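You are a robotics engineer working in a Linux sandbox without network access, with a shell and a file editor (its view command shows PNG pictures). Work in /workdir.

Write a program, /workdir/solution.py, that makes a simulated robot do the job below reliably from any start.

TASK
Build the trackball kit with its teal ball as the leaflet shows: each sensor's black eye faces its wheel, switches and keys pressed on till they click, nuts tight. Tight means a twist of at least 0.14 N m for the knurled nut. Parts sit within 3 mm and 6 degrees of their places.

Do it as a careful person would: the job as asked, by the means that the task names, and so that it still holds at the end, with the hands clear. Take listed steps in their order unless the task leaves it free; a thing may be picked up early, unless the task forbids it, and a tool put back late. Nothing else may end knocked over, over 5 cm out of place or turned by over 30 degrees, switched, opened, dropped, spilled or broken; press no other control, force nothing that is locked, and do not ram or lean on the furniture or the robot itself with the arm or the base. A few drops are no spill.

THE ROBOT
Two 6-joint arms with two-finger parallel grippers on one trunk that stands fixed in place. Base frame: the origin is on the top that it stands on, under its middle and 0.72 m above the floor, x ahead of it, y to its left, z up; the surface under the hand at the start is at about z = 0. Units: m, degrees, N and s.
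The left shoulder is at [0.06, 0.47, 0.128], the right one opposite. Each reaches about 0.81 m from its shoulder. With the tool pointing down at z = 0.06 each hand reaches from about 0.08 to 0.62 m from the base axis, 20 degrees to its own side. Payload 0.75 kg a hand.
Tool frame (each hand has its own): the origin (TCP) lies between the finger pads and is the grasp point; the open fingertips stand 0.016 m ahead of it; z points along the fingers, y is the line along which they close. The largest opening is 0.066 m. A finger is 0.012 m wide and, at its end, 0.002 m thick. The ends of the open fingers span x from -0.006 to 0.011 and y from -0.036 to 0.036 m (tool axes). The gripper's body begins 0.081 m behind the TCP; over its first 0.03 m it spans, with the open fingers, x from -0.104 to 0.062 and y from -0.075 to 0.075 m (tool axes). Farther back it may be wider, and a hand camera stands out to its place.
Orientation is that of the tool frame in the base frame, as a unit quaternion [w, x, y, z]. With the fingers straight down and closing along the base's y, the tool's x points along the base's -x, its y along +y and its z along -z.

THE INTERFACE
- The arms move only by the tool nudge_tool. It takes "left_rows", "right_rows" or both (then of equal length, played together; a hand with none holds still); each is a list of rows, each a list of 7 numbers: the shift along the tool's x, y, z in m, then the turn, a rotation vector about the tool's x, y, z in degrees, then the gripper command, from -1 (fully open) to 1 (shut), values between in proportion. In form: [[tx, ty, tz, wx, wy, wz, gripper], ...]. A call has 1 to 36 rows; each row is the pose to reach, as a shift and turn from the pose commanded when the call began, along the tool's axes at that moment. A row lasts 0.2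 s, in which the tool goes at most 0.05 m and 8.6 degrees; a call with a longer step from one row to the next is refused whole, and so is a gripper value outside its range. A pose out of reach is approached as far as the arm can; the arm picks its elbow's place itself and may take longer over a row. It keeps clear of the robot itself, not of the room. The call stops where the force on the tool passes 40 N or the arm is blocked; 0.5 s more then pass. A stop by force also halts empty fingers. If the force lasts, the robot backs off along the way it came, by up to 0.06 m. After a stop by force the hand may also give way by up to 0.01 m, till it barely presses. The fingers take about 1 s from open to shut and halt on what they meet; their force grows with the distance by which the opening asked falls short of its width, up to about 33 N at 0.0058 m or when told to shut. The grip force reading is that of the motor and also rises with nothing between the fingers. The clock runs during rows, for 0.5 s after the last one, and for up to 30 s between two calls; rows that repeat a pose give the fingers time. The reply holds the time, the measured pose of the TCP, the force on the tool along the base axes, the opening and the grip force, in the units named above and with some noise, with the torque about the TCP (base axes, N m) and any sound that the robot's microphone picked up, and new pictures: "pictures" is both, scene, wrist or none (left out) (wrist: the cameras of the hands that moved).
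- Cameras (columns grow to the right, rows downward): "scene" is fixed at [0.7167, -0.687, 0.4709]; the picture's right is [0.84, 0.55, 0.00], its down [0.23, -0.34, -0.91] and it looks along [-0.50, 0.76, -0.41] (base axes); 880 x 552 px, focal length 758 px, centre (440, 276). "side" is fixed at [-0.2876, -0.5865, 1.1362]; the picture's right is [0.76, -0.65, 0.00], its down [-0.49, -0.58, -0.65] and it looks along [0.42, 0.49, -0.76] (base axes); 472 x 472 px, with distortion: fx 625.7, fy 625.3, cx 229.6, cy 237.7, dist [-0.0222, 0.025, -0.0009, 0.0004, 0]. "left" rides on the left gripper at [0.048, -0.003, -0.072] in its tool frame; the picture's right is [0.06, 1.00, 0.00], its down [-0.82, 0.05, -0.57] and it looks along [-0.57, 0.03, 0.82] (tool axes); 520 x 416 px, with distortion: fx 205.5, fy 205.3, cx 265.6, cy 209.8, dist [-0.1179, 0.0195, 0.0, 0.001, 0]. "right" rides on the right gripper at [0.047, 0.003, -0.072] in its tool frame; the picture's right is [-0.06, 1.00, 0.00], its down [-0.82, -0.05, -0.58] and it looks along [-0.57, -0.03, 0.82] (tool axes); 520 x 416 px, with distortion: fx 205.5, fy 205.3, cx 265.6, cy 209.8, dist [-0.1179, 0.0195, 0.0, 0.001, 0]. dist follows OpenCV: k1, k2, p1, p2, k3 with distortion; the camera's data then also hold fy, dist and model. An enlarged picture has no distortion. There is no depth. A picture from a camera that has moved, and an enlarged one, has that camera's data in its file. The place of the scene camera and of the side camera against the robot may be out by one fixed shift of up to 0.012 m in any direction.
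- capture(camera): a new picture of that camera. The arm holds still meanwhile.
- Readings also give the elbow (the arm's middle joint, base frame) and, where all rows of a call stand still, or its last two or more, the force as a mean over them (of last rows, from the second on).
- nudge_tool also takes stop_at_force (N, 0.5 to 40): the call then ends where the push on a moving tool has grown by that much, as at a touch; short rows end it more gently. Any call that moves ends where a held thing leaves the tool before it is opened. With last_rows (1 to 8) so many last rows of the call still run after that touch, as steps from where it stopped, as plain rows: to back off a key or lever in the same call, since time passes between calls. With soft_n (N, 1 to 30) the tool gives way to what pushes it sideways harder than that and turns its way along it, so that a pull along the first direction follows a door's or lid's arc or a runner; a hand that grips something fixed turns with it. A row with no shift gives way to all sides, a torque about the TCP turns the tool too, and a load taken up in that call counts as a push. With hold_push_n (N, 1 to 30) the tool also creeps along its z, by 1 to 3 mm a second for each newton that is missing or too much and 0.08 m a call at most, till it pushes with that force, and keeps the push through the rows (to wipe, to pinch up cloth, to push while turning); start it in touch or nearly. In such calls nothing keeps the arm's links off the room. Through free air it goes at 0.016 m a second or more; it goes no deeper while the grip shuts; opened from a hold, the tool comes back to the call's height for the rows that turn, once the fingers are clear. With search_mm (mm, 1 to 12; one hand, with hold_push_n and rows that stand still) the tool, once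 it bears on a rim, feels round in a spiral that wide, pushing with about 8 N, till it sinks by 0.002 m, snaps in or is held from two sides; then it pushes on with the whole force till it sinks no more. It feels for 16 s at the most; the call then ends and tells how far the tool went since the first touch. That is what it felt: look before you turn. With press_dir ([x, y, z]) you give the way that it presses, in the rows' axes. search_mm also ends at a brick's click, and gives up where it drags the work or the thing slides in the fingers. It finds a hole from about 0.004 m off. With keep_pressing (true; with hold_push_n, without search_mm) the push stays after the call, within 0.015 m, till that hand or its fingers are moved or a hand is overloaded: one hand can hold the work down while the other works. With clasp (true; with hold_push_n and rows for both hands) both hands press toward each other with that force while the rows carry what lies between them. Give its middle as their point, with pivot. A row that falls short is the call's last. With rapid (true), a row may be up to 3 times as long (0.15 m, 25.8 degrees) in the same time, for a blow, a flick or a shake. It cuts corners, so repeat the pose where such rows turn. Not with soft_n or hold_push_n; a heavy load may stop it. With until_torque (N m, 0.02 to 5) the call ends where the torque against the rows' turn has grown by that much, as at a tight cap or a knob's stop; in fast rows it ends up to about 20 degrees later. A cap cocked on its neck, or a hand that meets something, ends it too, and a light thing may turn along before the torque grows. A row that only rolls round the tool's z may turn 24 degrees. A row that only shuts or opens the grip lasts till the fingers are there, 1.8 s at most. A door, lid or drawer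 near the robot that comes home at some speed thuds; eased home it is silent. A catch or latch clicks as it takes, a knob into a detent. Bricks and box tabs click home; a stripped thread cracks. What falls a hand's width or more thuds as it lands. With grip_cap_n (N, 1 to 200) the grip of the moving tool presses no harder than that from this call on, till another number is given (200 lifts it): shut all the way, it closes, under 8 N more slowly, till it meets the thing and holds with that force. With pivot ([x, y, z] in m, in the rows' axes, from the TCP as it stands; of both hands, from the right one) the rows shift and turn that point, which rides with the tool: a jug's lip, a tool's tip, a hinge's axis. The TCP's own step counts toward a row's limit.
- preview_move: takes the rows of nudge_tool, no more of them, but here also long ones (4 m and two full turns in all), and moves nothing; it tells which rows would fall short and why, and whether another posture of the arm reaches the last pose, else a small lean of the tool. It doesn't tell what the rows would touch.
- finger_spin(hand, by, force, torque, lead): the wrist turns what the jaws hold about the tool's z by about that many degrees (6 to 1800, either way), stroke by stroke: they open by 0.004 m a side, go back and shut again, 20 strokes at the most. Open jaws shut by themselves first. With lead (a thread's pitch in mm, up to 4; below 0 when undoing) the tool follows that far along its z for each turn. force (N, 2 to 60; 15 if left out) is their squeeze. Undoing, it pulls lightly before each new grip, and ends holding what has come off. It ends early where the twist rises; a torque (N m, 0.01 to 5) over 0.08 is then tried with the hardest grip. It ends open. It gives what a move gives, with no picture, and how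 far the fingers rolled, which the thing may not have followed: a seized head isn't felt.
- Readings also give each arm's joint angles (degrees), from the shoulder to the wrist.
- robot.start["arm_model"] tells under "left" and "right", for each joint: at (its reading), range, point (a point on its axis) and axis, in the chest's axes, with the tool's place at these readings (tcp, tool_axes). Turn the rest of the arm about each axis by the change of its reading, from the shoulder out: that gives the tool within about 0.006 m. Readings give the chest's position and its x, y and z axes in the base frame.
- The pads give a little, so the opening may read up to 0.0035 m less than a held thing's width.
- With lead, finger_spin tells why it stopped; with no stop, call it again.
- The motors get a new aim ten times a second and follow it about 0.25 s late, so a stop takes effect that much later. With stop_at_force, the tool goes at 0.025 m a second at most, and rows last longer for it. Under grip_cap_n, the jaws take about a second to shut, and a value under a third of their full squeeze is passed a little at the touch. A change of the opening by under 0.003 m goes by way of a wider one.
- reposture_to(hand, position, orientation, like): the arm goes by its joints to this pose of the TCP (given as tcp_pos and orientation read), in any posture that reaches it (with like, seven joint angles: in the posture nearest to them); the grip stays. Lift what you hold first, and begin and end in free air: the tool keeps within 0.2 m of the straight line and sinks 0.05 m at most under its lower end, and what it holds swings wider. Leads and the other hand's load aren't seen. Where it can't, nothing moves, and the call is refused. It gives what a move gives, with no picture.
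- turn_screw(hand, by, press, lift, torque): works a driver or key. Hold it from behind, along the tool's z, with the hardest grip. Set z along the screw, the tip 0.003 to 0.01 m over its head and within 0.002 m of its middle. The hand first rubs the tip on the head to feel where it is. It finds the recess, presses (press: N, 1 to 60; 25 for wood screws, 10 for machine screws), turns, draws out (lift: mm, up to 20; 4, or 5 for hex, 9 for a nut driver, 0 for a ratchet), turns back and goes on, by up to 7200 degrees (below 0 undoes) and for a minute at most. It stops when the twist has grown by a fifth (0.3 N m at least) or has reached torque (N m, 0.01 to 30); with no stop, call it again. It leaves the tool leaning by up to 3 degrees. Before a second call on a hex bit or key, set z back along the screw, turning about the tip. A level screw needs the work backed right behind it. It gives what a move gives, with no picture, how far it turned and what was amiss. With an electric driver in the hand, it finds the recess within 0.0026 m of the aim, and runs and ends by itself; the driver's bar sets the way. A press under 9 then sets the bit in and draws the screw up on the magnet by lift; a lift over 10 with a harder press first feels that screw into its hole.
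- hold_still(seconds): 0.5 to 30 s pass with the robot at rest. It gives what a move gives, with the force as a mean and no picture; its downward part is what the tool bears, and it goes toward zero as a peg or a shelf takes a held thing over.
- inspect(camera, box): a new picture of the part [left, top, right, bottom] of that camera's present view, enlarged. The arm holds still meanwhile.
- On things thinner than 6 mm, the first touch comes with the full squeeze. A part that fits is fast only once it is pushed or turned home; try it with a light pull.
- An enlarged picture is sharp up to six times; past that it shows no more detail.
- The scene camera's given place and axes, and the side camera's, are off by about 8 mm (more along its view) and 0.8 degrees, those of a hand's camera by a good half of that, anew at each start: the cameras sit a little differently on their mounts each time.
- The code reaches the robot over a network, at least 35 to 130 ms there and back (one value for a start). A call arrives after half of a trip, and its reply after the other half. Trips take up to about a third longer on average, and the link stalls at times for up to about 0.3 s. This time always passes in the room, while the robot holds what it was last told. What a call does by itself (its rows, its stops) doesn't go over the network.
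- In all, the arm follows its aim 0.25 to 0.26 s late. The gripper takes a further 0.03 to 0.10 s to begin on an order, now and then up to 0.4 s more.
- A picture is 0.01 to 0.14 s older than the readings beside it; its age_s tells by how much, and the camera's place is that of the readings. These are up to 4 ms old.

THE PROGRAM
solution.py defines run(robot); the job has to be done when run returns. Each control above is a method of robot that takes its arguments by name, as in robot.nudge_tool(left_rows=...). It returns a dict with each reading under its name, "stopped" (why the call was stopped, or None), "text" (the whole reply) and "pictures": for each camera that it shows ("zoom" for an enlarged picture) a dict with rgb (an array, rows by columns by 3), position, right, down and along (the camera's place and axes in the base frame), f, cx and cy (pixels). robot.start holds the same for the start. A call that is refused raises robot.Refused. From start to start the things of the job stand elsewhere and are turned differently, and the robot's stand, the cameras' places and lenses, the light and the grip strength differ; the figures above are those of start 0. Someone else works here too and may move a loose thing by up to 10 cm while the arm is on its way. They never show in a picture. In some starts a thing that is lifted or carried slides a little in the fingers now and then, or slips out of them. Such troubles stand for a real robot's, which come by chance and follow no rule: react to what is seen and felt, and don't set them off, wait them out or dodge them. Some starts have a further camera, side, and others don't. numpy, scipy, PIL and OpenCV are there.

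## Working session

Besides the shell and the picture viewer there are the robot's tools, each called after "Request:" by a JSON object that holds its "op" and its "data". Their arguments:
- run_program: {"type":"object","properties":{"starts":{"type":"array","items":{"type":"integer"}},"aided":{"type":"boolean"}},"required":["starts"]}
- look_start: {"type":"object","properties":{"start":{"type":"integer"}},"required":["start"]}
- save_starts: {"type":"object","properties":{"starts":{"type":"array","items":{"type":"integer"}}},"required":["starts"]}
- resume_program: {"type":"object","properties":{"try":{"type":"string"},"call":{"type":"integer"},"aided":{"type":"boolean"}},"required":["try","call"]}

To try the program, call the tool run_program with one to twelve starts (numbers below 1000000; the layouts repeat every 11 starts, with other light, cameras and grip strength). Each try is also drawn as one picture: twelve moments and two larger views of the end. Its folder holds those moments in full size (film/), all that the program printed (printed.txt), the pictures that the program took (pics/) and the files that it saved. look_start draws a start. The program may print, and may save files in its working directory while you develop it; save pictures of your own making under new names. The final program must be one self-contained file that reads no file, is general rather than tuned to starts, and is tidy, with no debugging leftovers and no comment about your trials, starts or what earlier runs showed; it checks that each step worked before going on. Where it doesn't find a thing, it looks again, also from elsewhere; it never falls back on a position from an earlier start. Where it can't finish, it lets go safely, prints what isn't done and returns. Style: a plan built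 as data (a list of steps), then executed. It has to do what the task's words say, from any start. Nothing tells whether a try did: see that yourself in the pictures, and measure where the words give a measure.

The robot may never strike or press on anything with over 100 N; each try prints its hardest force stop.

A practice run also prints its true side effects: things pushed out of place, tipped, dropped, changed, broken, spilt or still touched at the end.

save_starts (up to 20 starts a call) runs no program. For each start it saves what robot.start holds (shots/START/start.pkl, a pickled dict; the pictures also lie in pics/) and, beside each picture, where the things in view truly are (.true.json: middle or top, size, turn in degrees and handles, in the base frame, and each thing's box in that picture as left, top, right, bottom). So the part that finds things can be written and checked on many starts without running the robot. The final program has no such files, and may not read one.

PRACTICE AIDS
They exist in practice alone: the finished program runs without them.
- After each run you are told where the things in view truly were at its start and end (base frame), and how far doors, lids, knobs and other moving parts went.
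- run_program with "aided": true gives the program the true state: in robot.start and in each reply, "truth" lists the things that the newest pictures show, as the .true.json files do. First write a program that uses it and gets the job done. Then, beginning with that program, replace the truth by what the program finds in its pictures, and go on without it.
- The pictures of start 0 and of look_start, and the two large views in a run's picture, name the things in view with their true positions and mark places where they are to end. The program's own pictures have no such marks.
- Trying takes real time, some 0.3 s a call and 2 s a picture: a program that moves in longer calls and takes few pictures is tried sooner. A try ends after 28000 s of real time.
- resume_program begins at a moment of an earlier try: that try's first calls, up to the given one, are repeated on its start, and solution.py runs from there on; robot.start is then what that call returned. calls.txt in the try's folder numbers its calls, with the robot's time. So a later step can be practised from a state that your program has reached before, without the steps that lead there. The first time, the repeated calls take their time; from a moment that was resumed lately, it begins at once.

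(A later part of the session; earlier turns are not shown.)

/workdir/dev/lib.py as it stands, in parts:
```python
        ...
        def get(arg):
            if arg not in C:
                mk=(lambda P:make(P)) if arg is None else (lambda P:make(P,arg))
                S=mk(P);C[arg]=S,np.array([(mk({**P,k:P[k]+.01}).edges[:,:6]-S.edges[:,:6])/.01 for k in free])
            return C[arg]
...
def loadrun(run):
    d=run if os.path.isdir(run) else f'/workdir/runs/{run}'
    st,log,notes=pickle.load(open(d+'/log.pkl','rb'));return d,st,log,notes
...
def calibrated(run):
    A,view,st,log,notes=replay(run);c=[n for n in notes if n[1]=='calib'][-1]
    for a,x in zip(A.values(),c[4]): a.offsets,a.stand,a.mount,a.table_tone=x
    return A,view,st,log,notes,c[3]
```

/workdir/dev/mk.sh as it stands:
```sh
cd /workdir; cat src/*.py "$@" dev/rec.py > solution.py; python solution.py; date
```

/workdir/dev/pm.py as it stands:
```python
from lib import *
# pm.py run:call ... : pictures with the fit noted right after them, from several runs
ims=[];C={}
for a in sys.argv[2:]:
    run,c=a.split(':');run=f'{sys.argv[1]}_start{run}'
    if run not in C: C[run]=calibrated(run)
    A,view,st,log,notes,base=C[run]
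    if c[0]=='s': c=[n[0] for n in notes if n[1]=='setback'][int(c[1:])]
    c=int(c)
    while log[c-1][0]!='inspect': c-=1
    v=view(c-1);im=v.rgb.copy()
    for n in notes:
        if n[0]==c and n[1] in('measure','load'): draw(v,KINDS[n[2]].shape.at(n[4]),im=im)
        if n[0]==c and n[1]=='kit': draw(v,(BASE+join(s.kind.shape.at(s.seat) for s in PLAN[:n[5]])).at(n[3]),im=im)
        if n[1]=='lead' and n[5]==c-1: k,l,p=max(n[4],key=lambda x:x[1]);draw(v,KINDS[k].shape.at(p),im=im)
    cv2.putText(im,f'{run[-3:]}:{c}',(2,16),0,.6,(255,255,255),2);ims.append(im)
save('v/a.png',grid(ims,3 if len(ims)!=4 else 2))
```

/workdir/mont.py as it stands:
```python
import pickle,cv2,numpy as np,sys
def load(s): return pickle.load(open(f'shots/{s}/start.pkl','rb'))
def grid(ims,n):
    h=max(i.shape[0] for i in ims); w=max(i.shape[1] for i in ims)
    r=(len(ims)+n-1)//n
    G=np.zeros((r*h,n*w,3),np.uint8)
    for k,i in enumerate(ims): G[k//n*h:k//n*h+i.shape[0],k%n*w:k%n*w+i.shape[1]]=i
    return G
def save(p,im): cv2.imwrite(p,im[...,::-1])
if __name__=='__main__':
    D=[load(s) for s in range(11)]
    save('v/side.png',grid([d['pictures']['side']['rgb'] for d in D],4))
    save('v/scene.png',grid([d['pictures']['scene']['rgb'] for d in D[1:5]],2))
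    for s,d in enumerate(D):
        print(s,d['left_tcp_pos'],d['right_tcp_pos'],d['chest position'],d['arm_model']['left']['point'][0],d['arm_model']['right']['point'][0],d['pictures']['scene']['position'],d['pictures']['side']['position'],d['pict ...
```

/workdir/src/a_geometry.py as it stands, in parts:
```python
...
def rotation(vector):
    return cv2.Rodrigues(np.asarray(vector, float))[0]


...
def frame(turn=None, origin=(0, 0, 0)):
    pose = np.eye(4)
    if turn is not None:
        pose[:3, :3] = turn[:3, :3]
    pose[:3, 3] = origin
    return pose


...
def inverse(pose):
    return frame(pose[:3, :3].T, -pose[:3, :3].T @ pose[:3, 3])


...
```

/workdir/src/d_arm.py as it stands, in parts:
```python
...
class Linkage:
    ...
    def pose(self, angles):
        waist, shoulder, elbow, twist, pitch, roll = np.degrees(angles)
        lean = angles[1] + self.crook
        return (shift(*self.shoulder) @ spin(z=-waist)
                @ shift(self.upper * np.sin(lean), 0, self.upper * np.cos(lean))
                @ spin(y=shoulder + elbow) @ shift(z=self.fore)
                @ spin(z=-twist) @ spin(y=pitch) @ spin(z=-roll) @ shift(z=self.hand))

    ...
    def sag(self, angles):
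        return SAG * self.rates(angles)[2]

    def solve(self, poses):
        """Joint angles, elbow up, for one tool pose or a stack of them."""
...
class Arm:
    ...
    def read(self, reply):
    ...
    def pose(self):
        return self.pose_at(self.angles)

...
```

View /workdir/dev/v/a.png

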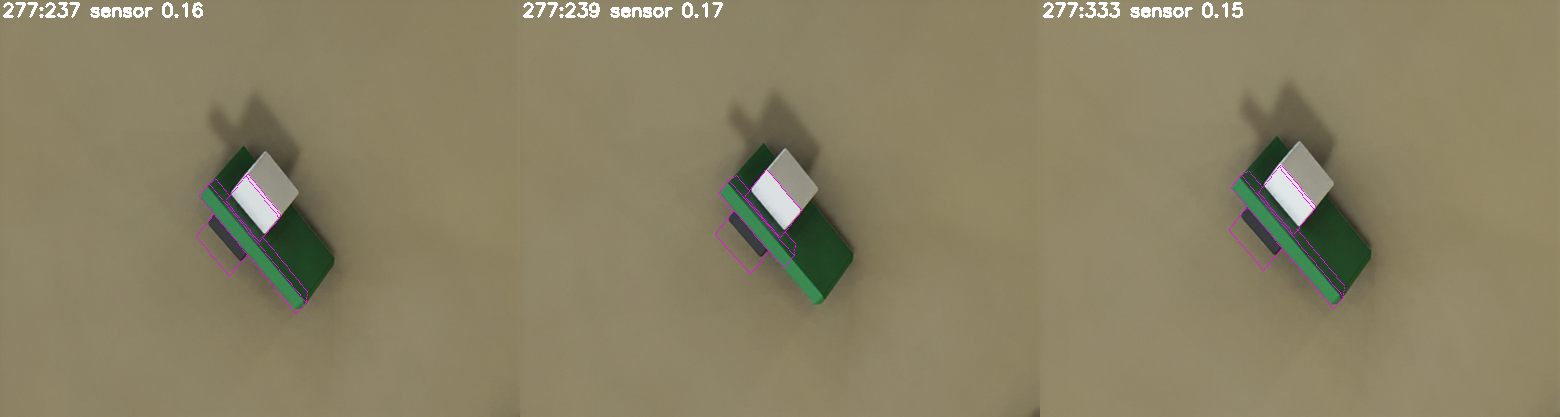

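```bash
cd /workdir/dev; python3 lg.py 030_start278 "board"; python3 lg.py 030_start280 "ring"; python3 lg.py 030_start285 "ring"; cat res.py
```

```text
== switch board right c3 w12 g7.0 7.0  @417; meas 0.76 z-0.1 [-0.3 0.0 -0.4 -0.2 -0.1 0.2] @423; meas 0.00 z1.5 [0.7 2.6 1.7 -0.0 0.1 -1.0] @425; SETBACK the switch board is not where it was seen @425; INFO follow 0.5 -0.4 -1.2 -0.1 -0.0 -0.0 -0.0; INFO follow 0.5 0.1 -0.0 -0.2 -0.0 0.0 0.0; 
== switch board right c12 w14 g7.0 4.5  @444; meas 0.51 z-0.5 [-0.4 -0.3 -0.8 -0.4 -0.1 -0.1] @447; meas 0.42 z0.4 [-0.0 -0.2 0.9 0.1 0.0 -0.0] @449; meas 0.40 z0.2 [0.1 -0.2 -0.3 0.0 0.0 0.2] @454; grasp [0.1 -0.2 -0.0 0.0 -0.2 0.3]; shut 12.8; load 0.84 [-3.2 0.2 -1.5 -1.7 -27.5 0.0] @462; kit 0.65 [0.2 1.1 0.8 0.2 0.1 0.1]; load 0.85 [-0.2 0.0 -0.3 -1.2 -10.4 -0.0] @466; kit 0.66 [0.2 0.5 -0.0 -0.0 -0.0 -0.1]; sink p2(0.8 9.8 6.3); p2(1.1 10.4 4.8); p4(1.1 10.6 4.8); p6(0.8 10.8 4.1); load 0.81 [1.4 0.2 -0.4 -2.1 -3.0 -0.9] @472; INFO left 5.3 ; load 0.81 [1.8 0.2 -0.4 -2.2 -1.2 -0.9] @476; kit 0.63 [0.2 -0.5 0.0 -0.3 -0.1 0.4]; sink p0(-1.5 8.3 4.2); p2(-1.4 8.6 4.0); p4(-1.3 8.9 3.8); p6(-1.1 9.3 3.7); load 0.82 [2.6 0.3 -0.8 -2.9 3.6 -0.6] @482; INFO left 4.7 ; load 0.82 [3.0 0.2 -0.8 -2.5 5.3 -0.8] @486; kit 0.65 [-0.3 0.1 1.4 -0.0 -0.1 -0.4]; sink p0(-0.2 7.9 2.7); p2(-0.1 8.3 2.5); p4(-0.0 8.6 2.4); p6(0.2 9.0 2.3); load 0.81 [3.6 0.3 -1.3 -3.1 8.2 -1.2] @492; INFO left 3.4 ; load 0.82 [3.9 0.2 -1.2 -2.5 10.2 -0.8] @496; kit 0.62 [-0.3 -0.2 -1.2 0.0 0.0 0.1]; sink p0(0.8 8.2 4.2); p2(0.9 8.5 4.0); p4(1.2 9.0 3.9); p6(1.4 9.3 3.8); load 0.81 [3.9 0.2 -1.4 -2.8 9.4 -1.0] @502; INFO left 4.7 ; SETBACK the switch board does not go in @503; INFO follow 0.1 -0.1 0.6 -0.2 -0.0 0.0 0.0; INFO follow 0.1 -0.2 0.7 -0.2 -0.0 0.0 0.0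; sink p0(3.5 14.0 3.4); p0(3.2 14.3 1.2); p2(3.4 14.5 0.6); p4(3.2 14.9 0.7); 
== switch board right c4 w14 g7.0 7.0  @518; meas 0.72 z-0.2 [3.7 6.7 -2.6 -7.7 1.6 -1.0] @521; meas 0.72 z0.3 [-0.1 0.0 0.5 -0.0 0.0 -0.1] @523; meas 0.74 z0.4 [0.1 -0.1 0.1 0.1 -0.0 0.0] @530; grasp [0.9 10.2 9.4 2.8 -0.3 0.0]; shut 0.3; SETBACK the fingers did not close on the switch board @533; INFO follow 0.5 0.1 0.5 0.0 -0.0 -0.0 0.0; INFO follow 0.5 -0.0 0.1 -0.1 -0.0 -0.0 0.0; 
== switch board right c3 w12 g7.0 7.0  @538; meas 0.70 z0.4 [2.2 6.9 -0.0 0.1 -0.0 -0.5] @542; meas 0.72 z0.7 [-0.1 -0.0 0.3 0.1 0.0 0.1] @544; meas 0.74 z0.7 [-0.1 -0.2 0.0 0.0 -0.1 0.1] @550; grasp [0.4 -0.3 -0.4 -0.6 0.1 -0.0]; shut 10.7; load 0.74 [-0.1 0.0 -0.3 -0.4 -1.3 0.1] @560; kit 0.65 [-0.5 0.2 0.0 0.1 0.0 0.2]; load 0.76 [0.1 -0.0 -0.6 -0.3 -1.2 0.1] @566; kit 0.65 [-0.2 -0.2 0.2 -0.0 0.0 -0.0]; sink p0(-0.0 -0.6 12.3); p0(-0.1 -0.0 10.4); p0(-0.2 -0.5 7.5); p0(0.1 -0.2 5.5); p0(0.1 -0.1 3.3); p0(-0.2 -0.3 1.4); p2(-0.1 -0.1 0.6); p4(0.0 0.1 0.4); p6(0.0 0.1 0.4); load 0.77 [-0.1 0.2 -0.8 -0.9 -2.0 0.1] @577; INFO left 0.5 ; kit 0.67 [0.2 0.2 -0.2 0.1 -0.0 -0.0]; meas 0.71 z21.6 [-0.2 0.0 0.6 -0.1 1.0 -0.0] @583; SEATED [-0.0 -0.2 0.6 -1.0 -0.1 -0.0]; 

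== ring left c4 w7.6 g7.0 7.0  @987; meas 0.79 z-0.7 [-0.4 0.0 -1.1 0.2 0.3 -0.2] @992; meas 0.77 z-0.4 [-0.4 -0.0 0.3 0.1 0.1 0.1] @994; meas 0.76 z-0.5 [0.0 0.1 -0.1 0.0 -0.0 0.0] @998; grasp [-0.7 0.2 -0.3 -0.3 0.3 0.0]; shut 6.1; load 0.79 [-0.7 -0.2 -0.6 0.3 -0.4 0.4] @1006; kit 0.58 [-0.4 -1.0 -0.1 0.3 0.6 -0.1]; load 0.82 [-0.6 -0.3 -0.6 0.2 -0.5 0.5] @1012; kit 0.60 [-0.0 -0.0 0.2 0.0 0.0 -0.1]; sink p0(-0.6 0.3 5.8); p0(1.0 -0.1 3.8); p2(1.1 -0.1 3.5); p4(1.0 -0.2 3.5); p6(1.0 -0.3 3.5); load 0.82 [-0.5 -0.2 -0.5 0.1 -0.5 0.4] @1019; INFO left 3.3 ; load 0.81 [-0.5 -0.2 -0.5 0.2 -0.4 0.3] @1026; kit 0.60 [-0.3 -0.1 -0.2 0.1 0.1 -0.0]; sink p0(0.3 -0.1 6.4); p0(0.0 -0.8 3.6); p2(0.0 -0.7 3.2); p4(0.1 -0.7 3.1); p6(0.1 -0.9 3.2); load 0.81 [-0.4 -0.2 -0.6 -0.1 -0.3 0.3] @1033; INFO left 3.1 ; load 0.82 [-0.4 -0.2 -0.6 0.1 -0.2 0.3] @1042; kit 0.60 [0.5 -0.7 0.2 -0.1 -0.1 0.0]; sink p0(-0.7 0.9 6.2); p0(-0.0 -0.1 5.3); p0(-0.1 0.4 3.4); p2(-0.1 0.2 3.1); p4(-0.1 0.3 3.1); p6(-0.1 0.2 3.3); load 0.81 [-0.3 -0.1 -0.8 -0.6 0.1 0.2] @1050; INFO left 3.1 ; load 0.82 [-0.3 -0.2 -0.9 -0.3 0.2 0.3] @1057; kit 0.60 [-0.3 0.7 -0.1 0.1 0.0 -0.0]; sink p0(-0.3 -0.0 6.9); p0(0.2 -0.6 5.1); p0(0.7 -1.1 3.9); p2(0.4 -1.1 3.4); p4(0.4 -1.2 3.5); p6(0.4 -1.2 3.5); load 0.82 [-0.3 -0.1 -0.9 -0.6 0.3 0.3] @1065; INFO left 3.0 ; SETBACK the ring does not go in @1066; INFO follow 0.6 -0.5 -1.1 -0.5 -0.0 0.0 0.0; INFO follow 0.6 0.0 0.3 -0.5 0.0 -0.0 0.0; sink p0(-0.5 -1.3 6.5); p0(-0.8 -1.2 3.1); p0(-0.2 -1.3 0.2); p2(-0.3 -1.5 -0.5); p4(-0.2 -1.4 -0.7); 
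== ring left c4 w7.6 g7.0 7.0  @1084; meas 0.77 z-0.6 [0.5 -0.1 -0.1 0.4 0.3 0.1] @1087; meas 0.78 z-0.6 [-0.1 0.2 -0.0 0.0 -0.1 -0.0] @1089; meas 0.76 z-0.3 [-0.1 -0.3 0.3 0.0 0.1 -0.0] @1095; grasp [-0.4 -0.3 -0.1 0.3 -0.2 -0.1]; shut 6.5; load 0.78 [-0.0 -0.2 0.2 0.6 0.3 -3.2] @1103; kit 0.58 [0.0 -0.1 -0.4 0.3 0.6 -0.1]; load 0.82 [0.0 -0.2 0.2 0.4 0.3 -3.5] @1108; kit 0.60 [-0.2 -0.1 0.4 0.0 0.1 -0.2]; sink p0(1.0 -0.1 5.6); p0(0.6 0.2 3.7); p2(0.7 0.2 3.7); p4(0.6 0.1 3.7); p6(0.6 -0.0 3.6); load 0.82 [0.0 -0.1 0.3 -0.0 -0.1 -3.4] @1115; INFO left 2.9 ; load 0.82 [0.1 -0.2 0.0 0.3 -0.0 -3.5] @1123; kit 0.60 [0.2 -0.1 -0.2 -0.1 0.1 0.1]; sink p0(-1.0 1.6 5.6); p0(-0.7 0.8 2.5); p0(-0.9 1.4 -1.4); p2(-0.2 0.3 -1.1); p4(-0.2 0.3 -1.1); p6(-0.5 0.1 -1.0); load 0.82 [0.1 -0.1 0.2 -0.2 -0.0 -3.5] @1131; INFO left -1.7 ; kit 0.62 [-0.1 0.3 -0.1 -0.0 0.1 -0.0]; meas 0.80 z58.2 [-0.2 -0.2 0.5 -0.3 -0.7 -0.2] @1137; SEATED [0.2 -0.2 0.5 0.7 -0.3 -0.2]; 

== ring left c4 w7.6 g7.0 7.0  @974; meas 0.80 z-0.1 [0.2 -0.1 -0.3 0.2 0.3 -0.0] @979; meas 0.75 z-0.1 [-0.1 -0.4 0.0 -0.1 -0.1 0.1] @981; meas 0.72 z-0.3 [-0.2 0.4 -0.3 -0.1 -0.0 -0.0] @985; grasp [-2.3 0.5 -1.7 -0.7 -1.0 0.0]; shut 6.4; load 0.76 [0.9 -0.0 -4.1 -0.2 0.9 -6.3] @992; kit 0.56 [0.2 0.7 -0.1 0.1 0.2 -0.1]; load 0.79 [0.9 -0.1 -4.1 -0.3 0.8 -6.5] @997; kit 0.56 [-0.1 -0.5 -0.1 0.1 -0.0 -0.1]; sink p0(-0.7 -0.7 7.4); p0(1.0 -0.1 3.3); p2(0.9 -0.6 3.1); p4(1.0 -0.7 3.1); p6(0.9 -0.7 3.0); load 0.78 [0.8 -0.1 -4.2 -0.3 0.7 -6.4] @1004; INFO left 2.9 ; load 0.79 [0.8 -0.1 -4.2 -0.1 0.8 -6.4] @1011; kit 0.55 [0.2 0.3 -0.1 0.0 0.0 0.0]; sink p0(-0.7 -0.9 9.0); p2(-0.1 -1.5 8.6); p0(0.5 0.9 3.5); p2(0.7 0.6 3.2); p4(0.7 0.5 3.2); p6(0.6 0.6 3.2); load 0.82 [0.8 -0.1 -4.2 -0.1 0.7 -6.3] @1019; INFO left 3.2 ; load 0.79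 [0.8 -0.1 -4.2 -0.2 0.8 -6.3] @1026; kit 0.56 [0.1 0.0 0.3 0.0 -0.0 0.1]; sink p0(-0.7 -0.2 5.4); p0(1.2 0.3 3.7); p2(0.4 -0.1 3.1); p4(0.4 -0.1 3.0); p6(0.4 -0.2 3.0); load 0.82 [0.8 -0.1 -4.2 -0.2 0.8 -6.3] @1033; INFO left 2.7 ; load 0.79 [0.8 -0.2 -4.2 -0.1 0.8 -6.4] @1040; kit 0.56 [-0.2 -0.2 -0.3 0.0 -0.0 -0.2]; sink p0(0.9 0.1 8.0); p0(1.1 -0.1 6.7); p0(1.1 -0.3 4.6); p0(0.1 0.0 3.3); p2(0.1 -0.1 3.2); p4(0.1 -0.0 3.2); p6(-0.1 -0.1 3.1); load 0.79 [0.7 -0.1 -4.2 -0.2 0.7 -6.3] @1049; INFO left 3.1 ; SETBACK the ring does not go in @1050; INFO follow 0.5 0.1 0.8 -0.3 0.0 -0.0 -0.0; INFO follow 0.6 -0.0 0.0 -0.4 0.0 -0.0 0.0; sink p0(-0.6 -0.5 4.8); p0(-0.6 -0.2 1.4); p0(-0.7 -0.4 -0.2); p2(-0.5 -0.5 -0.6); p4(-0.4 -0.6 -0.9); 
== ring left c4 w7.6 g7.0 7.0  @1068; meas 0.81 z-0.2 [-0.3 0.4 0.2 0.4 0.6 0.1] @1071; meas 0.77 z-0.3 [0.3 -0.4 -0.1 0.1 -0.2 0.1] @1073; meas 0.76 z-0.2 [0.1 0.2 0.1 -0.1 -0.1 -0.1] @1077; grasp [0.4 0.1 0.3 -0.2 0.0 0.1]; shut 5.7; load 0.78 [-0.5 0.2 1.1 -0.6 0.1 -2.4] @1084; kit 0.60 [0.0 -0.0 -0.5 -0.2 -0.0 -0.2]; load 0.77 [-0.4 0.3 1.1 -0.5 0.1 -2.2] @1090; kit 0.60 [0.3 -0.3 0.3 -0.0 0.0 0.2]; sink p2(-0.3 0.2 8.5); p2(-0.4 0.4 5.6); p2(-0.1 0.3 2.2); p0(-0.4 0.9 -2.1); load 0.78 [-0.4 0.3 1.1 -0.3 0.3 -2.0] @1096; INFO left -1.7 ; kit 0.62 [0.1 0.4 -0.3 0.1 0.0 -0.1]; meas 0.79 z58.0 [-0.6 0.5 0.6 0.2 0.7 0.9] @1102; SEATED [-0.5 -0.6 0.6 -0.7 0.2 0.9]; 
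from lib import *
# res.py RUN CALL body.py : solution.py that restores the state at that call and runs body(B)
run,c=sys.argv[1],int(sys.argv[2])
A,view,st,log,notes,base=calibrated(run);N=[n for n in notes if n[0]<=c];S={}
for h,a in A.items():
    a.read(st);L=a.links;cmd=L.pose(a.angles+L.sag(a.angles));g=-1
    for l in log[:c]:
        if l[0]!='nudge_tool': continue
        a.read(l[2]);r=l[1].get(h+'_rows');last=l[2]
        if r: cmd=cmd@frame(rotation(np.radians(r[-1][3:6])),np.array(r[-1][:3])*1e3);g=r[-1][6]
        if l[2].get('stopped'): cmd=L.pose(a.angles+L.sag(a.angles))
    S[h]=dict(offsets=a.offsets,stand=a.stand,mount=a.mount,table_tone=a.table_tone,lead=L.solve(cmd)-a.angles,grip=g)
S['start']={k:v for k,v in st.items() if k!='text'};S['last']={k:v for k,v in last.items() if k not in('text','pictures')};S['base']=base
S['loose']=[n for n in N if n[1]=='loose'][-1][2];S['route']=[n for n in N if n[1]=='route'][-1]
S['load']=[n for n in N if n[1]=='load'][-1:];S['kit']=[n[3] for n in N if n[1]=='kit'][-1:]
open('/tmp/res_part.py','w').write(f'''
import pickle
S=pickle.loads({pickle.dumps(S)!r})
def run(robot):
    robot.start=S['start']
    for p in robot.start['pictures'].values(): p['rgb']=np.zeros((416,520,3),np.uint8)
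    B=Builder(robot)
    for a in B.arms: a.read(S['last']);a.__dict__.update(S[a.side])
    NOTE('calib',0,S['base'],[(a.offsets,a.stand,a.mount,a.table_tone) for a in B.arms]);robot.start={{**robot.start,**S['last']}}
    B.bench.base=levelled((S['kit'] or [S['base']])[0]);K={{k.name:k for k in [s.kind for s in PLAN]+[RACKS]}}
    B.bench.loose=[Thing(K[k],p,l) for k,l,p in S['loose']];r=S['route']
    while B.remaining[0].name!=r[2]:
        s=B.remaining.pop(0);B.bench.kit+=s.kind.shape.at(s.seat)
    B.bench.loose=[t for t in B.bench.loose if t.kind is RACKS or t.kind in [s.kind for s in B.remaining[1:]]]
    B.arm=B.arms[r[3]=='right'];route=Route(B.arm,r[8],r[5],r[6],r[9],r[7],r[4])
    body(B,route)
'''+open(sys.argv[3]).read())
os.system('sh mk.sh /tmp/res_part.py')
```

```bash
cd /workdir/dev; cat > ins.py <<'E'
from lib import *
import collections
C=collections.defaultdict(list);R=[]
for d in sorted(sum([glob.glob(f'/workdir/runs/{r}_start*') for r in sys.argv[1:]],[])):
    try: _,st,log,notes=loadrun(d)
    except Exception: continue
    cur=None;sinks=[];tries=collections.Counter()
    for n in notes:
        if n[1]=='route': cur=n;
        if n[1]=='kit': sinks=[];kit=n[3]
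        if n[1]=='sink': sinks.append(n)
        if n[1]=='info' and n[2]=='left':
            ok=n[3]<2.5 or 'snap' in n[4]
            C[cur[2]].append((ok,d[-3:],round(n[3],1)))
            if cur[2]=='ring':
                e=next((s for s in sinks if s[3][2]<4.2),sinks[-1]);r=log[e[0]-1][2];w,x,y,z=r[cur[3]+'_orientation'];T=Rotation.from_quat([x,y,z,w]).as_matrix()
                R.append((ok,d[-3:],cur[3],T.T@np.r_[e[3][:2],0],kit[:3,:3].T@np.r_[e[3][:2],0],np.sign(inverse(cur[8])[1,3])))
for k,v in C.items(): print(k,len(v),sum(not x[0] for x in v),[f'{x[1]}:{x[2]}' for x in v if not x[0]])
for r in sorted(R,key=lambda r:(r[0],r[5])): print(r[0],r[1],r[2],r[5],r[3][:2],r[4][:2])
E
python3 ins.py 024 028 030
```

```text
first sensor 37 4 ['262:3.0', '262:7.4', '262:7.9', '262:7.7']
second sensor 31 0 []
first roller 35 4 ['251:8.3', '259:8.3', '283:5.9', '285:8.3']
second roller 33 2 ['251:8.4', '257:8.5']
idler 34 3 ['250:7.8', '261:7.9', '261:8.0']
switch board 35 4 ['278:5.3', '278:4.7', '278:3.4', '278:4.7']
red switch 32 1 ['242:3.6']
yellow switch 31 0 []
red key 31 0 []
yellow key 34 3 ['249:5.8', '275:6.1', '278:4.4']
top plate 32 2 ['249:17.4', '283:29.7']
first nut 30 0 []
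second nut 37 7 ['254:7.6', '260:8.9', '260:9.0', '263:9.3', '263:9.6', '278:8.8', '280:7.9']
ring 42 13 ['253:2.9', '253:3.2', '276:3.4', '280:3.3', '280:3.1', '280:3.1', '280:3.0', '280:2.9', '284:3.5', '285:2.9', '285:3.2', '285:2.7', '285:3.1']
wrist rest 31 2 ['250:3.0', '285:2.5']
False 276 left -1.0 [-0.63 -1.23] [0.78 1.14]
False 284 left -1.0 [-0.33 -1.17] [-0.34  1.16]
False 253 left 1.0 [-0.51  0.47] [0.62 0.32]
False 253 left 1.0 [-0.52  0.76] [0.7 0.6]
False 280 left 1.0 [0.63 0.78] [0.13 0.99]
False 280 left 1.0 [-0.48  0.58] [0.75 0.05]
False 280 left 1.0 [ 0.2 -0.3] [-0.36 -0.06]
False 280 left 1.0 [-0.28  1.26] [1.11 0.66]
False 280 left 1.0 [0.57 0.26] [-0.16  0.61]
False 285 left 1.0 [0.7  0.76] [0.15 1.03]
False 285 left 1.0 [ 0.95 -0.33] [-0.85  0.53]
False 285 left 1.0 [1.09 0.57] [-0.25  1.21]
False 285 left 1.0 [0.08 0.04] [-0.02  0.09]
True 248 left -1.0 [-0.32 -1.03] [-0.02 -1.08]
True 250 left -1.0 [ 0.35 -0.15] [ 0.23 -0.31]
True 251 left -1.0 [ 0.37 -0.59] [0.37 0.59]
True 254 left -1.0 [-0.97  1.3 ] [-1.46  0.71]
True 259 left -1.0 [-0.1   0.78] [0.38 0.69]
True 262 left -1.0 [0.87 0.6 ] [ 0.85 -0.63]
True 276 left -1.0 [-0.56  0.19] [-0.44  0.4 ]
True 281 left -1.0 [-0.55  0.74] [0.79 0.48]
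True 283 left -1.0 [-0.05 -0.46] [0.43 0.16]
True 284 left -1.0 [ 0.91 -0.41] [0.91 0.42]
True 285 left -1.0 [0.02 0.3 ] [-0.29 -0.09]
True 242 left 1.0 [ 0.42 -0.91] [-0.66 -0.75]
True 244 left 1.0 [0.77 0.09] [-0.62  0.46]
True 245 left 1.0 [ 0.75 -0.21] [-0.78  0.11]
True 246 left 1.0 [-0.12  0.12] [0.07 0.15]
True 247 left 1.0 [ 0.01 -0.83] [-0.58 -0.59]
True 249 left 1.0 [ 0.1  -0.16] [-0.18 -0.05]
True 252 left 1.0 [-0.88  1.03] [1.36 0.08]
True 253 left 1.0 [-0.15 -0.17] [ 0.11 -0.21]
True 255 left 1.0 [-0.12  0.1 ] [ 0.15 -0.01]
True 256 left 1.0 [ 0.67 -0.32] [-0.74 -0.02]
True 257 left 1.0 [-0.34  0.09] [0.29 0.2 ]
True 258 left 1.0 [ 0.24 -0.25] [-0.34  0.  ]
True 260 left 1.0 [ 0.17 -0.07] [-0.17  0.07]
True 261 left 1.0 [ 0.23 -0.6 ] [-0.64 -0.09]
True 278 left 1.0 [0.07 0.51] [0.17 0.49]
True 279 left 1.0 [-0.25  0.74] [-0.02  0.78]
True 280 left 1.0 [-0.02 -1.  ] [-0.76 -0.65]
True 282 left 1.0 [0.21 0.66] [0.32 0.62]
```

```bash
cd /workdir/dev; python3 - <<'E'
from lib import *
A,view,st,log,notes,base=calibrated('030_start278')
a=A['right'];L=a.links;a.read(st);cmd=L.pose(a.angles+L.sag(a.angles))
for i,l in enumerate(log[:552]):
    if l[0]!='nudge_tool': continue
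    r=l[1].get('right_rows');a.read(l[2])
    if r:
        cmd=cmd@frame(rotation(np.radians(r[-1][3:6])),np.array(r[-1][:3])*1e3)
        if i>438 and (i<470 or i>502): print(i+1,len(r),a.pose[:3,3].round(),np.degrees(a.angles).round(),np.degrees(L.solve(cmd)-a.angles).round(1),l[2]['right_force'],l[2]['text'].split('time')[0][:200].replace('\n',' '))
E
```

```text
440 9 [350. -70. 201.] [ -53.   29.   54.   -2.   98. -143.] [ 0.1 -1.1 -0.5 -0.2 -0.4 -0. ] [-6.6, -8.9, -5.2] 
443 9 [201. -72. 199.] [ -70.   12.   80.   -1.   88. -159.] [ 0.1 -1.2 -0.4 -0.2  0.3 -0.3] [3.0, 7.8, 3.1] 
445 1 [200. -72. 199.] [ -70.   12.   80.   -2.   88. -159.] [ 0.  -1.3 -0.3  0.1  0.2 -0.3] [0.8, 4.4, 1.7] 
446 16 [ 90. -47.  90.] [ -79.   13.  101.  -18.   61. -104.] [ 0.1 -1.  -0.7  0.   0.  -0. ] [-0.8, -0.7, -0.1] 
448 6 [ 90. -47.  38.] [ -79.   18.  105.  -19.   53. -102.] [ 0.  -0.9 -0.6  0.1  0.  -0.1] [0.0, 1.2, -0.8] 
450 1 [ 90. -47.  31.] [ -79.   19.  105.  -19.   52. -101.] [ 0.1 -0.4 -0.2 -0.1  0.  -0.1] [0.1, 1.7, 2.9] 
451 1 [ 90. -47.  28.] [ -79.   19.  105.  -19.   51. -101.] [ 0.1 -0.4 -0.2 -0.1  0.1 -0.3] [0.0, 1.0, 3.3] 
452 1 [ 91. -48.  25.] [ -79.   20.  106.  -19.   51. -101.] [-0.  -0.5 -0.3 -0.2  0.1  0.1] [-0.6, -0.8, 2.3] 
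453 1 [ 91. -48.  25.] [ -79.   20.  106.  -20.   51. -101.] [ 0.  -0.8 -0.6 -0.4 -0.1  0.3] [0.9, -2.5, 0.6] 
455 1 [ 89. -47.  23.] [ -79.   20.  106.  -20.   50. -100.] [ 0.1 -0.4 -0.3 -0.   0.  -0.1] [-0.5, 1.1, 3.3] 
456 1 [ 91. -48.  21.] [ -79.   20.  106.  -20.   50. -100.] [ 0.1 -0.4 -0.3 -0.   0.  -0.6] [-0.1, 0.8, 3.1] 
457 1 [ 90. -48.  21.] [ -79.   20.  106.  -20.   50. -100.] [-0.  -1.2 -0.7 -0.1 -0.2 -0.2] [-0.7, -2.4, -1.9] 
458 1 [ 90. -48.  22.] [ -79.   20.  106.  -20.   51. -100.] [ 0.  -1.2 -0.7 -0.1 -0.2 -0.2] [-1.2, 0.7, 0.3] 
459 7 [ 91. -49.  39.] [ -79.   18.  105.  -18.   53. -102.] [ 0.  -1.  -0.7 -0.4  0.1  0.2] [-0.9, 1.0, -1.5] 
460 18 [183. -22.  93.] [-72.  28.  77.  -6.  81. -37.] [ 0.3 -0.4 -1.1  0.2  0.2  0.3] [-3.5, -10.1, -1.8] 
461 17 [264.   3.  77.] [-68.  48.  44.   4. 102.  21.] [-0.  -1.1 -0.7 -0.1  0.1 -0. ] [1.6, 2.3, 0.9] 
464 9 [256. -24.  57.] [-71.  63.  25.  13. 125.  25.] [ -0.6   6.7 -13.1   3.5  11.    1.8] [-2.1, -7.1, 2.3] 
465 2 [260.   9.  50.] [-71.  61.  27.  10. 114.  24.] [ -0.7   6.9 -15.6   2.6  11.7   0.9] [3.7, 6.5, -0.6] 
468 1 [263.  17.  49.] [-71.  57.  33.  10. 107.  23.] [-0.3  2.9 -6.6  1.7  7.1 -0.6] [4.5, 13.2, 5.8] 
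469 1 [263.  17.  48.] [-70.  54.  39.   9. 102.  22.] [-0.2  1.7 -4.8  1.5  6.9 -1.1] [6.4, 17.1, 2.8] 
470 1 [263.  16.  48.] [-70.  51.  44.   8.  98.  22.] [-0.2  1.3 -3.9  1.3  6.4 -1.3] [5.4, 16.7, 4.0] 
504 1 [264.  21.  55.] [-68.  37.  69.   3.  71.  20.] [-0.7  0.8 -3.8  2.2  6.5 -2.4] [-0.2, 0.7, -1.6] 
505 9 [264.  29.  84.] [-68.  34.  68.   1.  71.  21.] [-0.7  1.5 -5.   2.5  6.9 -2.4] [-0.4, 1.5, -0.3] 
506 21 [275.   2. 167.] [-65.  27.  63.  -1.  82. -58.] [-1.1  2.8 -8.4  2.6  8.6 -3.1] [4.5, 12.1, 2.5] 
507 21 [287. -38. 196.] [ -61.   24.   63.   -3.   90. -151.] [-2.   4.  -9.3  2.8  9.  -3.2] [2.7, 4.3, 0.6] 
510 18 [111. -49.  33.] [ -79.   20.  102.  -10.   56. -108.] [-1.   0.3 -3.3  2.1  7.1 -4.6] [0.8, 4.1, 0.6] 
511 4 [113. -50.  25.] [ -79.   21.  103.   -9.   54. -109.] [-0.9  0.4 -3.3  1.6  6.8 -3.9] [0.6, 1.2, -0.2] 
512 1 [113. -49.  23.] [ -79.   21.  103.   -9.   54. -109.] [-1.   0.8 -2.6  1.8  6.8 -4.5] [0.0, 1.6, 5.5] 
513 1 [113. -48.  21.] [ -79.   21.  103.   -9.   53. -109.] [-0.9  0.7 -2.4  1.8  6.7 -4. ] [-0.4, 0.1, 5.9] 
514 1 [113. -48.  21.] [ -79.   21.  103.   -9.   53. -109.] [-0.9  0.9 -2.3  1.9  6.6 -4.3] [-0.4, -1.1, 9.2] 
515 1 [113. -48.  21.] [ -79.   21.  103.   -9.   53. -108.] [-0.9  1.2 -2.3  2.1  6.8 -3.9] [-0.7, 1.5, 11.6] 
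516 1 [116. -35.  22.] [ -79.   21.  103.  -10.   49. -108.] [-1.   0.4 -3.1  2.4  6.5 -4.3] [-0.3, -3.4, 1.9] 
517 1 [116. -34.  22.] [ -79.   21.  103.  -10.   49. -108.] [-1.   0.4 -3.1  2.4  6.6 -4.3] [0.6, 0.2, 0.2] 
518 6 [117. -24.  33.] [-76.  18. 108. -24.  40. -92.] [-1.1 -0.8 -3.2  5.7  6.3 -7.9] [0.2, 5.5, -2.6] 
519 1 [118. -24.  33.] [-76.  18. 108. -24.  41. -92.] [-1.1 -0.9 -3.1  5.3  5.9 -7.7] [0.3, -1.9, -0.8] 
520 10 [113. -26.  93.] [ -83.   14.   99.   -0.   56. -117.] [-0.9  2.  -5.6  1.4  7.8 -3. ] [0.5, -5.5, -0.1] 
522 6 [119. -14.  39.] [ -82.   25.   92.   -1.   60. -117.] [-0.7  1.3 -4.3  0.9  7.1 -2.5] [-1.3, -8.3, -1.0] 
524 1 [118. -14.  33.] [ -82.   26.   92.   -2.   59. -117.] [-0.7  1.4 -3.3  1.2  7.  -2.4] [0.6, 1.1, 4.6] 
525 1 [118. -14.  33.] [ -82.   26.   92.   -2.   59. -116.] [-0.6  1.7 -3.2  1.3  7.  -2.7] [-1.5, 0.8, 8.4] 
526 1 [118. -14.  33.] [ -82.   26.   92.   -2.   59. -116.] [-0.6  1.8 -3.1  1.3  7.1 -3.5] [0.0, -0.7, 9.2] 
527 1 [118. -14.  32.] [ -82.   26.   92.   -2.   59. -117.] [-0.6  1.9 -2.9  1.3  7.1 -3.3] [0.1, 0.9, 9.9] 
528 1 [117. -14.  32.] [ -82.   26.   92.   -2.   59. -117.] [-0.6  2.  -2.8  1.2  7.4 -2.3] [-1.7, -3.9, 8.9] 
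529 1 [117. -14.  32.] [ -82.   26.   92.   -2.   60. -116.] [-0.6  2.  -2.5  1.3  7.2 -2.6] [-2.0, -2.2, 12.0] 
531 1 [117. -14.  32.] [ -82.   26.   92.   -2.   60. -116.] [-0.6  2.2 -2.3  1.2  7.4 -3.3] [0.3, 1.9, 14.5] 
532 1 [119. -10.  33.] [ -82.   26.   92.   -1.   59. -117.] [-0.6  1.3 -3.6  1.   6.3 -2.5] [-0.5, -7.8, 3.4] 
533 1 [119.  -8.  33.] [ -82.   26.   92.   -1.   58. -117.] [-0.7  1.3 -3.6  1.1  6.9 -2.7] [-0.9, -3.3, 2.2] 
534 1 [119.  -8.  33.] [ -82.   26.   92.   -1.   58. -117.] [-0.7  1.3 -3.6  1.1  6.9 -2.7] [-1.6, -3.3, 1.6] 
535 9 [120.  -3.  58.] [ -82.   24.   90.   -1.   61. -117.] [-0.6  1.5 -4.5  1.2  7.2 -2.8] [-1.3, -0.4, -1.0] 
536 19 [284. -38. 196.] [ -62.   26.   60.   -2.   94. -152.] [-1.7  4.4 -9.9  2.7  8.9 -2.6] [-4.1, -7.4, -4.0] 
539 1 [284. -38. 196.] [ -62.   26.   60.   -2.   94. -152.] [-1.7  4.3 -9.9  2.7  8.9 -2.6] [0.4, 1.2, 0.6] 
540 16 [193. -26. 134.] [-73.  21.  79.  -2.  79. -83.] [-1.6  2.1 -6.1  1.8  7.7 -2.4] [4.0, 10.5, -0.4] 
541 16 [117. -18.  82.] [-82.  23.  87.  -1.  71. -27.] [-0.8  1.8 -5.7  1.   7.8 -2.5] [0.4, 4.0, -0.8] 
543 5 [118. -10.  36.] [-82.  27.  89.  -2.  63. -27.] [-0.7  1.2 -4.2  1.1  7.1 -2.7] [1.1, -1.7, -1.4] 
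545 1 [119. -10.  31.] [-82.  28.  89.  -1.  63. -27.] [-0.6  1.4 -3.1  0.8  6.7 -2.5] [0.2, 0.8, 2.3] 
546 1 [118. -12.  26.] [-82.  28.  89.  -2.  63. -27.] [-0.6  1.2 -3.1  0.9  6.8 -2.6] [-0.1, -0.8, 3.6] 
547 1 [118. -12.  25.] [-82.  28.  89.  -1.  62. -27.] [-0.6  0.9 -3.8  0.8  7.  -3. ] [0.1, -0.7, -0.5] 
548 1 [118. -12.  25.] [-82.  28.  89.  -1.  62. -27.] [-0.6  0.9 -3.7  0.8  7.1 -3.1] [1.2, -0.1, -0.2] 
549 1 [118. -13.  25.] [-82.  28.  89.  -1.  63. -27.] [-0.6  1.  -3.7  0.8  6.8 -2.9] [-0.7, -4.6, -1.1] 
551 1 [118. -12.  23.] [-82.  29.  89.  -1.  62. -27.] [-0.6  1.1 -2.8  0.8  6.3 -2.2] [-0.6, -1.3, 2.9] 
552 1 [118. -14.  23.] [-82.  29.  89.  -2.  63. -27.] [-0.7  0.9 -3.6  0.8  6.8 -2.4] [-0.9, -4.9, 0.1] 
```

```bash
cd /workdir/dev; python3 pm.py 030 278:444 278:447 278:449 278:454 278:462 278:463; python3 - <<'E'
from lib import *
A,view,st,log,notes,base=calibrated('030_start278')
print(log[463][2]['text'][:1500]); print({k:v for k,v in log[463][2].items() if k not in('text','pictures')})
import collections
M=[]
for d in sorted(glob.glob('/workdir/runs/030_start*')):
    if '278' in d: continue
    A,view,st,log,notes,base=calibrated(d)
    for h,a in A.items():
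        L=a.links;a.read(st);cmd=L.pose(a.angles+L.sag(a.angles))
        for i,l in enumerate(log):
            if l[0]!='nudge_tool': continue
            r=l[1].get(h+'_rows');a.read(l[2])
            if r:
                cmd=cmd@frame(rotation(np.radians(r[-1][3:6])),np.array(r[-1][:3])*1e3)
                if l[2]['stopped']: cmd=L.pose(a.angles+L.sag(a.angles))
                M.append(np.r_[np.degrees(L.solve(cmd)-a.angles-L.sag(a.angles)),len(r)>4 and abs(np.array(r)[:,:3]).max()>0])
M=np.array(M)
for sel in (M[:,6]==1,M[:,6]==0):
    print(sel.sum());print(np.percentile(abs(M[sel,:6]),[50,90,99,99.9,100],axis=0))
E
```

```text
time: 590.0
left_tcp_pos: [0.2983, 0.4713, 0.1994]
left_orientation: [0.0, 0.74, -0.673, 0.003]
left_force: [-0.5, -0.2, 0.1]
left_ft_torque: [0.06, -0.04, 0.0]
left_gripper_width: 0.0659
left_gripper_force: 0.1
left_joint angles: [-0.6, -22.8, 0.0, 118.2, 0.3, 84.3, 94.8]
left_elbow: [-0.0004, 0.4715, 0.4291]
right_tcp_pos: [0.2559, -0.0259, 0.0573]
right_orientation: [0.221, 0.681, -0.665, 0.213]
right_force: [-2.1, -7.1, 2.3]
right_ft_torque: [0.16, -0.02, -0.03]
right_gripper_width: 0.0128
right_gripper_force: 28.9
right_joint angles: [70.7, 63.1, 0.0, 25.2, -13.5, 125.2, -25.1]
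right_elbow: [0.157, -0.1918, 0.2108]
right hand out of reach, approached as far as the arm can: row 6 (row 6: joint 5 at its end (1 is at the shoulder); short by 0.005 m and 4.0 degrees)
right joints allow a turn about the tool's z of: [200.0, -150.0]
chest position: [0.0, 0.0001, 0.1281]
chest axes: [[1.0, 0.0, 0.0], [0.0, 1.0, 0.0], [0.0, 0.0, 1.0]]
{'stopped': None, 'time': 590.0, 'left_tcp_pos': [0.2983, 0.4713, 0.1994], 'left_orientation': [0.0, 0.74, -0.673, 0.003], 'left_force': [-0.5, -0.2, 0.1], 'left_ft_torque': [0.06, -0.04, 0.0], 'left_gripper_width': 0.0659, 'left_gripper_force': 0.1, 'left_joint angles': [-0.6, -22.8, 0.0, 118.2, 0.3, 84.3, 94.8], 'left_elbow': [-0.0004, 0.4715, 0.4291], 'right_tcp_pos': [0.2559, -0.0259, 0.0573], 'right_orientation': [0.221, 0.681, -0.665, 0.213], 'right_force': [-2.1, -7.1, 2.3], 'right_ft_torque': [0.16, -0.02, -0.03], 'right_gripper_width': 0.0128, 'right_gripper_force': 28.9, 'right_joint angles': [70.7, 63.1, 0.0, 25.2, -13.5, 125.2, -25.1], 'right_elbow': [0.157, -0.1918, 0.2108], 'right hand out of reach, approached as far as the arm can': 'row 6 (row 6: joint 5 at its end (1 is at the shoulder); short by 0.005 m and 4.0 degrees)', "right joints allow a turn about the tool's z of": [200.0, -150.0], 'chest position': [0.0, 0.0001, 0.1281], 'chest axes': [[1.0, 0.0, 0.0], [0.0, 1.0, 0.0], [0.0, 0.0, 1.0]]}
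2195
[[0.11 0.21 0.23 0.09 0.15 0.18]
 [0.33 0.58 0.7  0.22 0.4  0.66]
 [0.69 1.28 1.66 0.39 0.8  1.49]
 [1.17 2.11 2.38 0.69 1.2  1.94]
 [1.34 2.32 3.82 0.89 2.01 2.34]]
5792
[[0.06 0.37 0.29 0.12 0.18 0.26]
 [0.19 0.83 0.78 0.32 0.48 0.92]
 [0.44 1.53 1.58 0.55 0.87 1.61]
 [0.94 1.94 2.11 0.83 1.17 2.1 ]
 [1.48 2.3  2.48 1.92 1.45 2.73]]
```

View /workdir/dev/v/a.png

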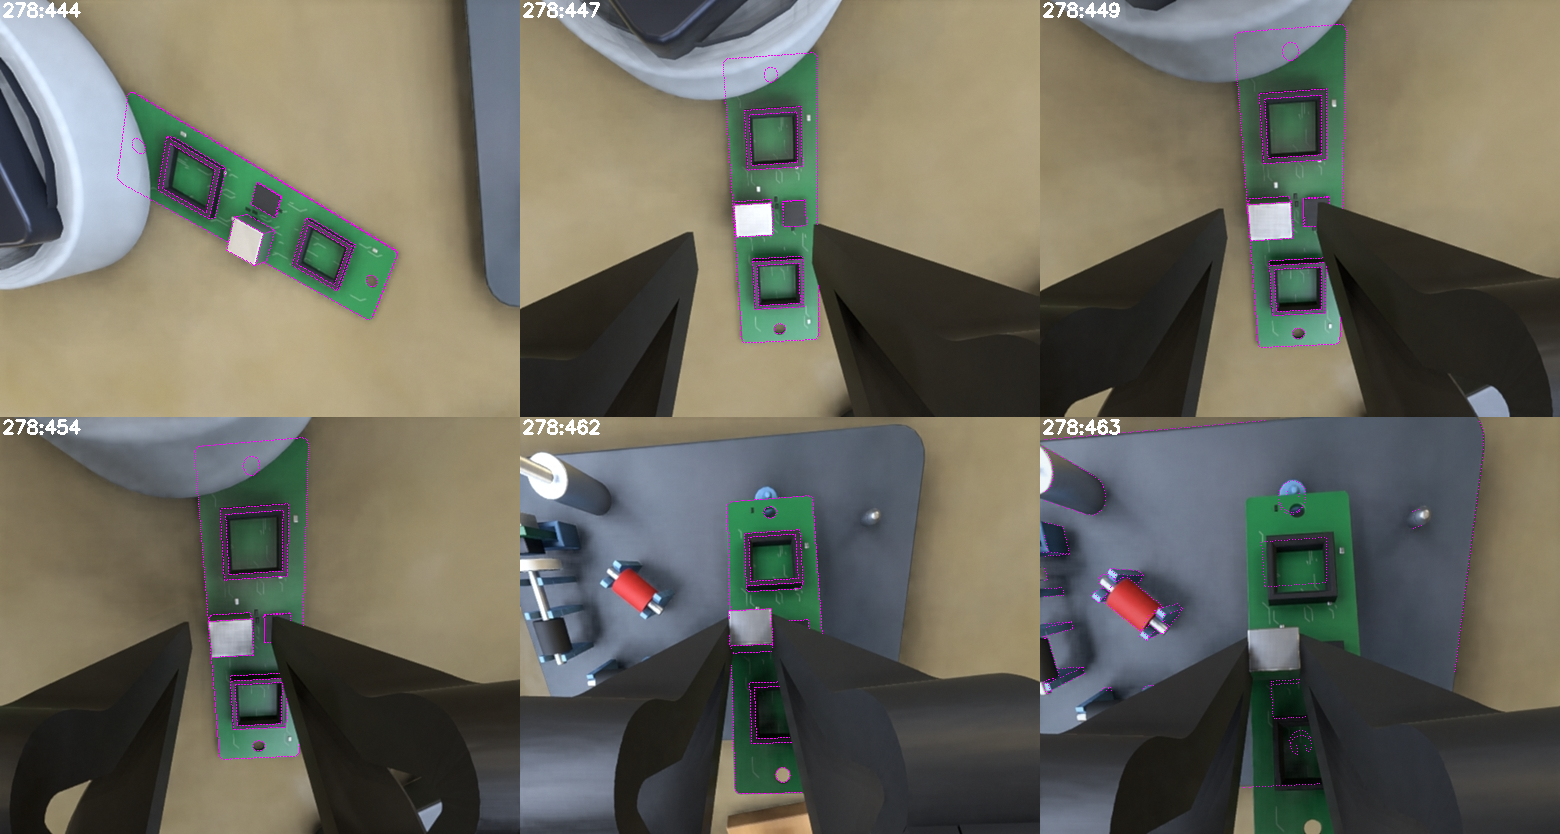

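```bash
cd /workdir/dev; python3 - <<'E'
from lib import *
A,view,st,log,notes,base=calibrated('030_start275')
for i in range(582,600):
    l=log[i];r=l[2]
    print(i+1,l[0],r.get('time'),r.get('right_tcp_pos'),r.get('right_force'),r.get('heard'),r['pictures'].get('zoom',{}).get('position') if r.get('pictures') else '', np.round(np.array(l[1]['right_rows'])[:,2]*1e3,1) if 'right_rows' in l[1] else '')
print(log[592][2]['text'])
E
python3 lg.py 024_start249 "yellow key" sink,info,press,load;python3 lg.py 030_start278 "yellow key" sink,info,press,load; python3 lg.py 024_start242 "red switch" sink,info,press,load
```

```text
583 nudge_tool 674.8 [0.264, 0.0021, 0.0686] [0.4, 0.8, 0.0] None  [-6.]
584 inspect None None None None [ 0.26 -0.04  0.14] 
585 inspect None None None None [ 0.26 -0.04  0.14] 
586 nudge_tool 676.0 [0.2646, 0.0034, 0.068] [0.8, 2.1, 4.1] None  [9.2]
587 nudge_tool 676.7 [0.2645, 0.002, 0.0645] [0.0, 2.1, 3.6] None  [3.3]
588 nudge_tool 677.4 [0.265, 0.0035, 0.0629] [0.5, 2.4, 3.6] None  [0.8]
589 nudge_tool 678.2 [0.2639, 0.0031, 0.0615] [0.6, 3.4, 3.4] None  [1.5]
590 nudge_tool 678.9 [0.2649, 0.0034, 0.061] [-0.2, -0.7, 4.7] None  [1.4]
591 nudge_tool 679.7 [0.265, 0.0036, 0.0606] [2.9, 5.8, 8.9] None  [3.3]
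592 nudge_tool 680.4 [0.2647, 0.0032, 0.0606] [-0.4, -3.6, 7.5] None  [3.2]
593 inspect None None None None [ 0.26 -0.04  0.13] 
594 nudge_tool 682.1 [0.2651, 0.0029, 0.0657] [1.7, 2.4, -0.8] snap  [-26.  -29.1 -31.  -31.  -22.9]
595 nudge_tool 683.5 [0.2649, 0.0013, 0.0748] [-0.5, -2.8, -3.9] None  [-12.7 -18.1 -18.1  -9.7]
596 nudge_tool 684.2 [0.2648, 0.0036, 0.074] [1.1, 2.1, 2.7] None  [12.5]
597 nudge_tool 685.0 [0.2639, 0.0013, 0.0712] [-0.2, -1.5, 1.6] None  [1.5]
598 nudge_tool 685.7 [0.2643, 0.0022, 0.0689] [-0.2, -0.7, 2.9] None  [2.6]
599 inspect None None None None [ 0.26 -0.04  0.14] 
600 inspect None None None None [ 0.26 -0.04  0.14] 
3.62 times; it has an f, cx and cy of its own
load 0.76 [0.5 -0.1 -0.4 -0.4 5.8 0.1] @596; load 0.77 [0.6 -0.1 -0.3 -0.3 6.2 0.3] @604; sink p0(-0.5 -0.7 11.2); p0(-0.4 -0.5 9.4); p0(-0.2 -0.4 7.1); p0(0.1 0.0 6.2); p2(0.5 0.5 5.9); p4(0.6 0.6 5.9); p6(0.4 0.6 5.8); load 0.77 [0.5 -0.1 -0.3 -0.4 6.1 0.3] @613; INFO left 5.8 ; load 0.76 [0.5 -0.1 -0.3 -0.3 6.2 0.3] @619; sink p0(-0.4 -0.3 9.9); p0(0.1 0.3 7.8); p0(0.0 0.3 5.5); p0(-0.5 -0.2 3.0); p0(-0.3 -0.1 1.3); p2(-0.1 0.1 0.7); p4(-0.1 0.2 0.5); p6(0.0 0.3 0.5); load 0.77 [0.6 -0.0 -0.3 -0.4 6.3 0.3] @629; INFO left 0.5 snap; press 7 -0.1 0.3 0.5  F-2.6 -5.7 10.0; 
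load 0.74 [0.7 -0.1 0.3 -0.2 3.3 0.2] @727; load 0.74 [0.8 -0.1 0.2 -0.3 3.3 0.1] @735; sink p0(0.2 0.2 11.1); p0(0.2 0.4 9.1); p0(0.3 0.3 7.2); p0(0.1 0.7 5.3); p2(0.2 1.1 4.9); p4(0.3 1.3 4.8); p6(0.8 1.2 4.6); load 0.74 [0.8 0.0 0.4 -0.8 3.5 0.1] @744; INFO left 4.4 ; press 7 0.9 1.1 4.3  F1.1 2.9 12.6; press 10 0.9 0.8 4.3  F0.2 2.6 16.0; press 14 -0.4 -1.7 -1.5  F1.2 5.2 14.7; 
load 0.74 [-0.2 0.1 -0.5 -0.7 1.2 -0.1] @462; load 0.75 [-0.3 0.1 -0.5 -0.8 1.0 0.2] @470; sink p0(0.0 1.6 7.1); p0(0.1 1.1 4.2); p2(0.3 1.7 4.0); p4(0.4 1.9 3.7); p6(0.4 1.7 3.8); load 0.77 [-0.2 0.1 -0.4 -0.9 1.2 0.1] @477; INFO left 3.6 ; load 0.77 [-0.2 0.1 -0.6 -0.7 1.2 0.2] @483; sink p0(-0.7 -0.2 9.2); p0(-0.5 0.3 6.4); p2(-0.3 0.4 6.4); p2(-0.5 -0.4 1.0); p2(0.2 0.1 -0.6); p4(0.1 -0.3 -1.2); p6(0.1 -0.2 -1.1); load 0.74 [0.1 0.1 -0.9 -0.9 1.6 0.3] @492; INFO left -0.9 snap; press 7 0.3 -0.5 -0.9  F4.7 10.3 13.5; 
```

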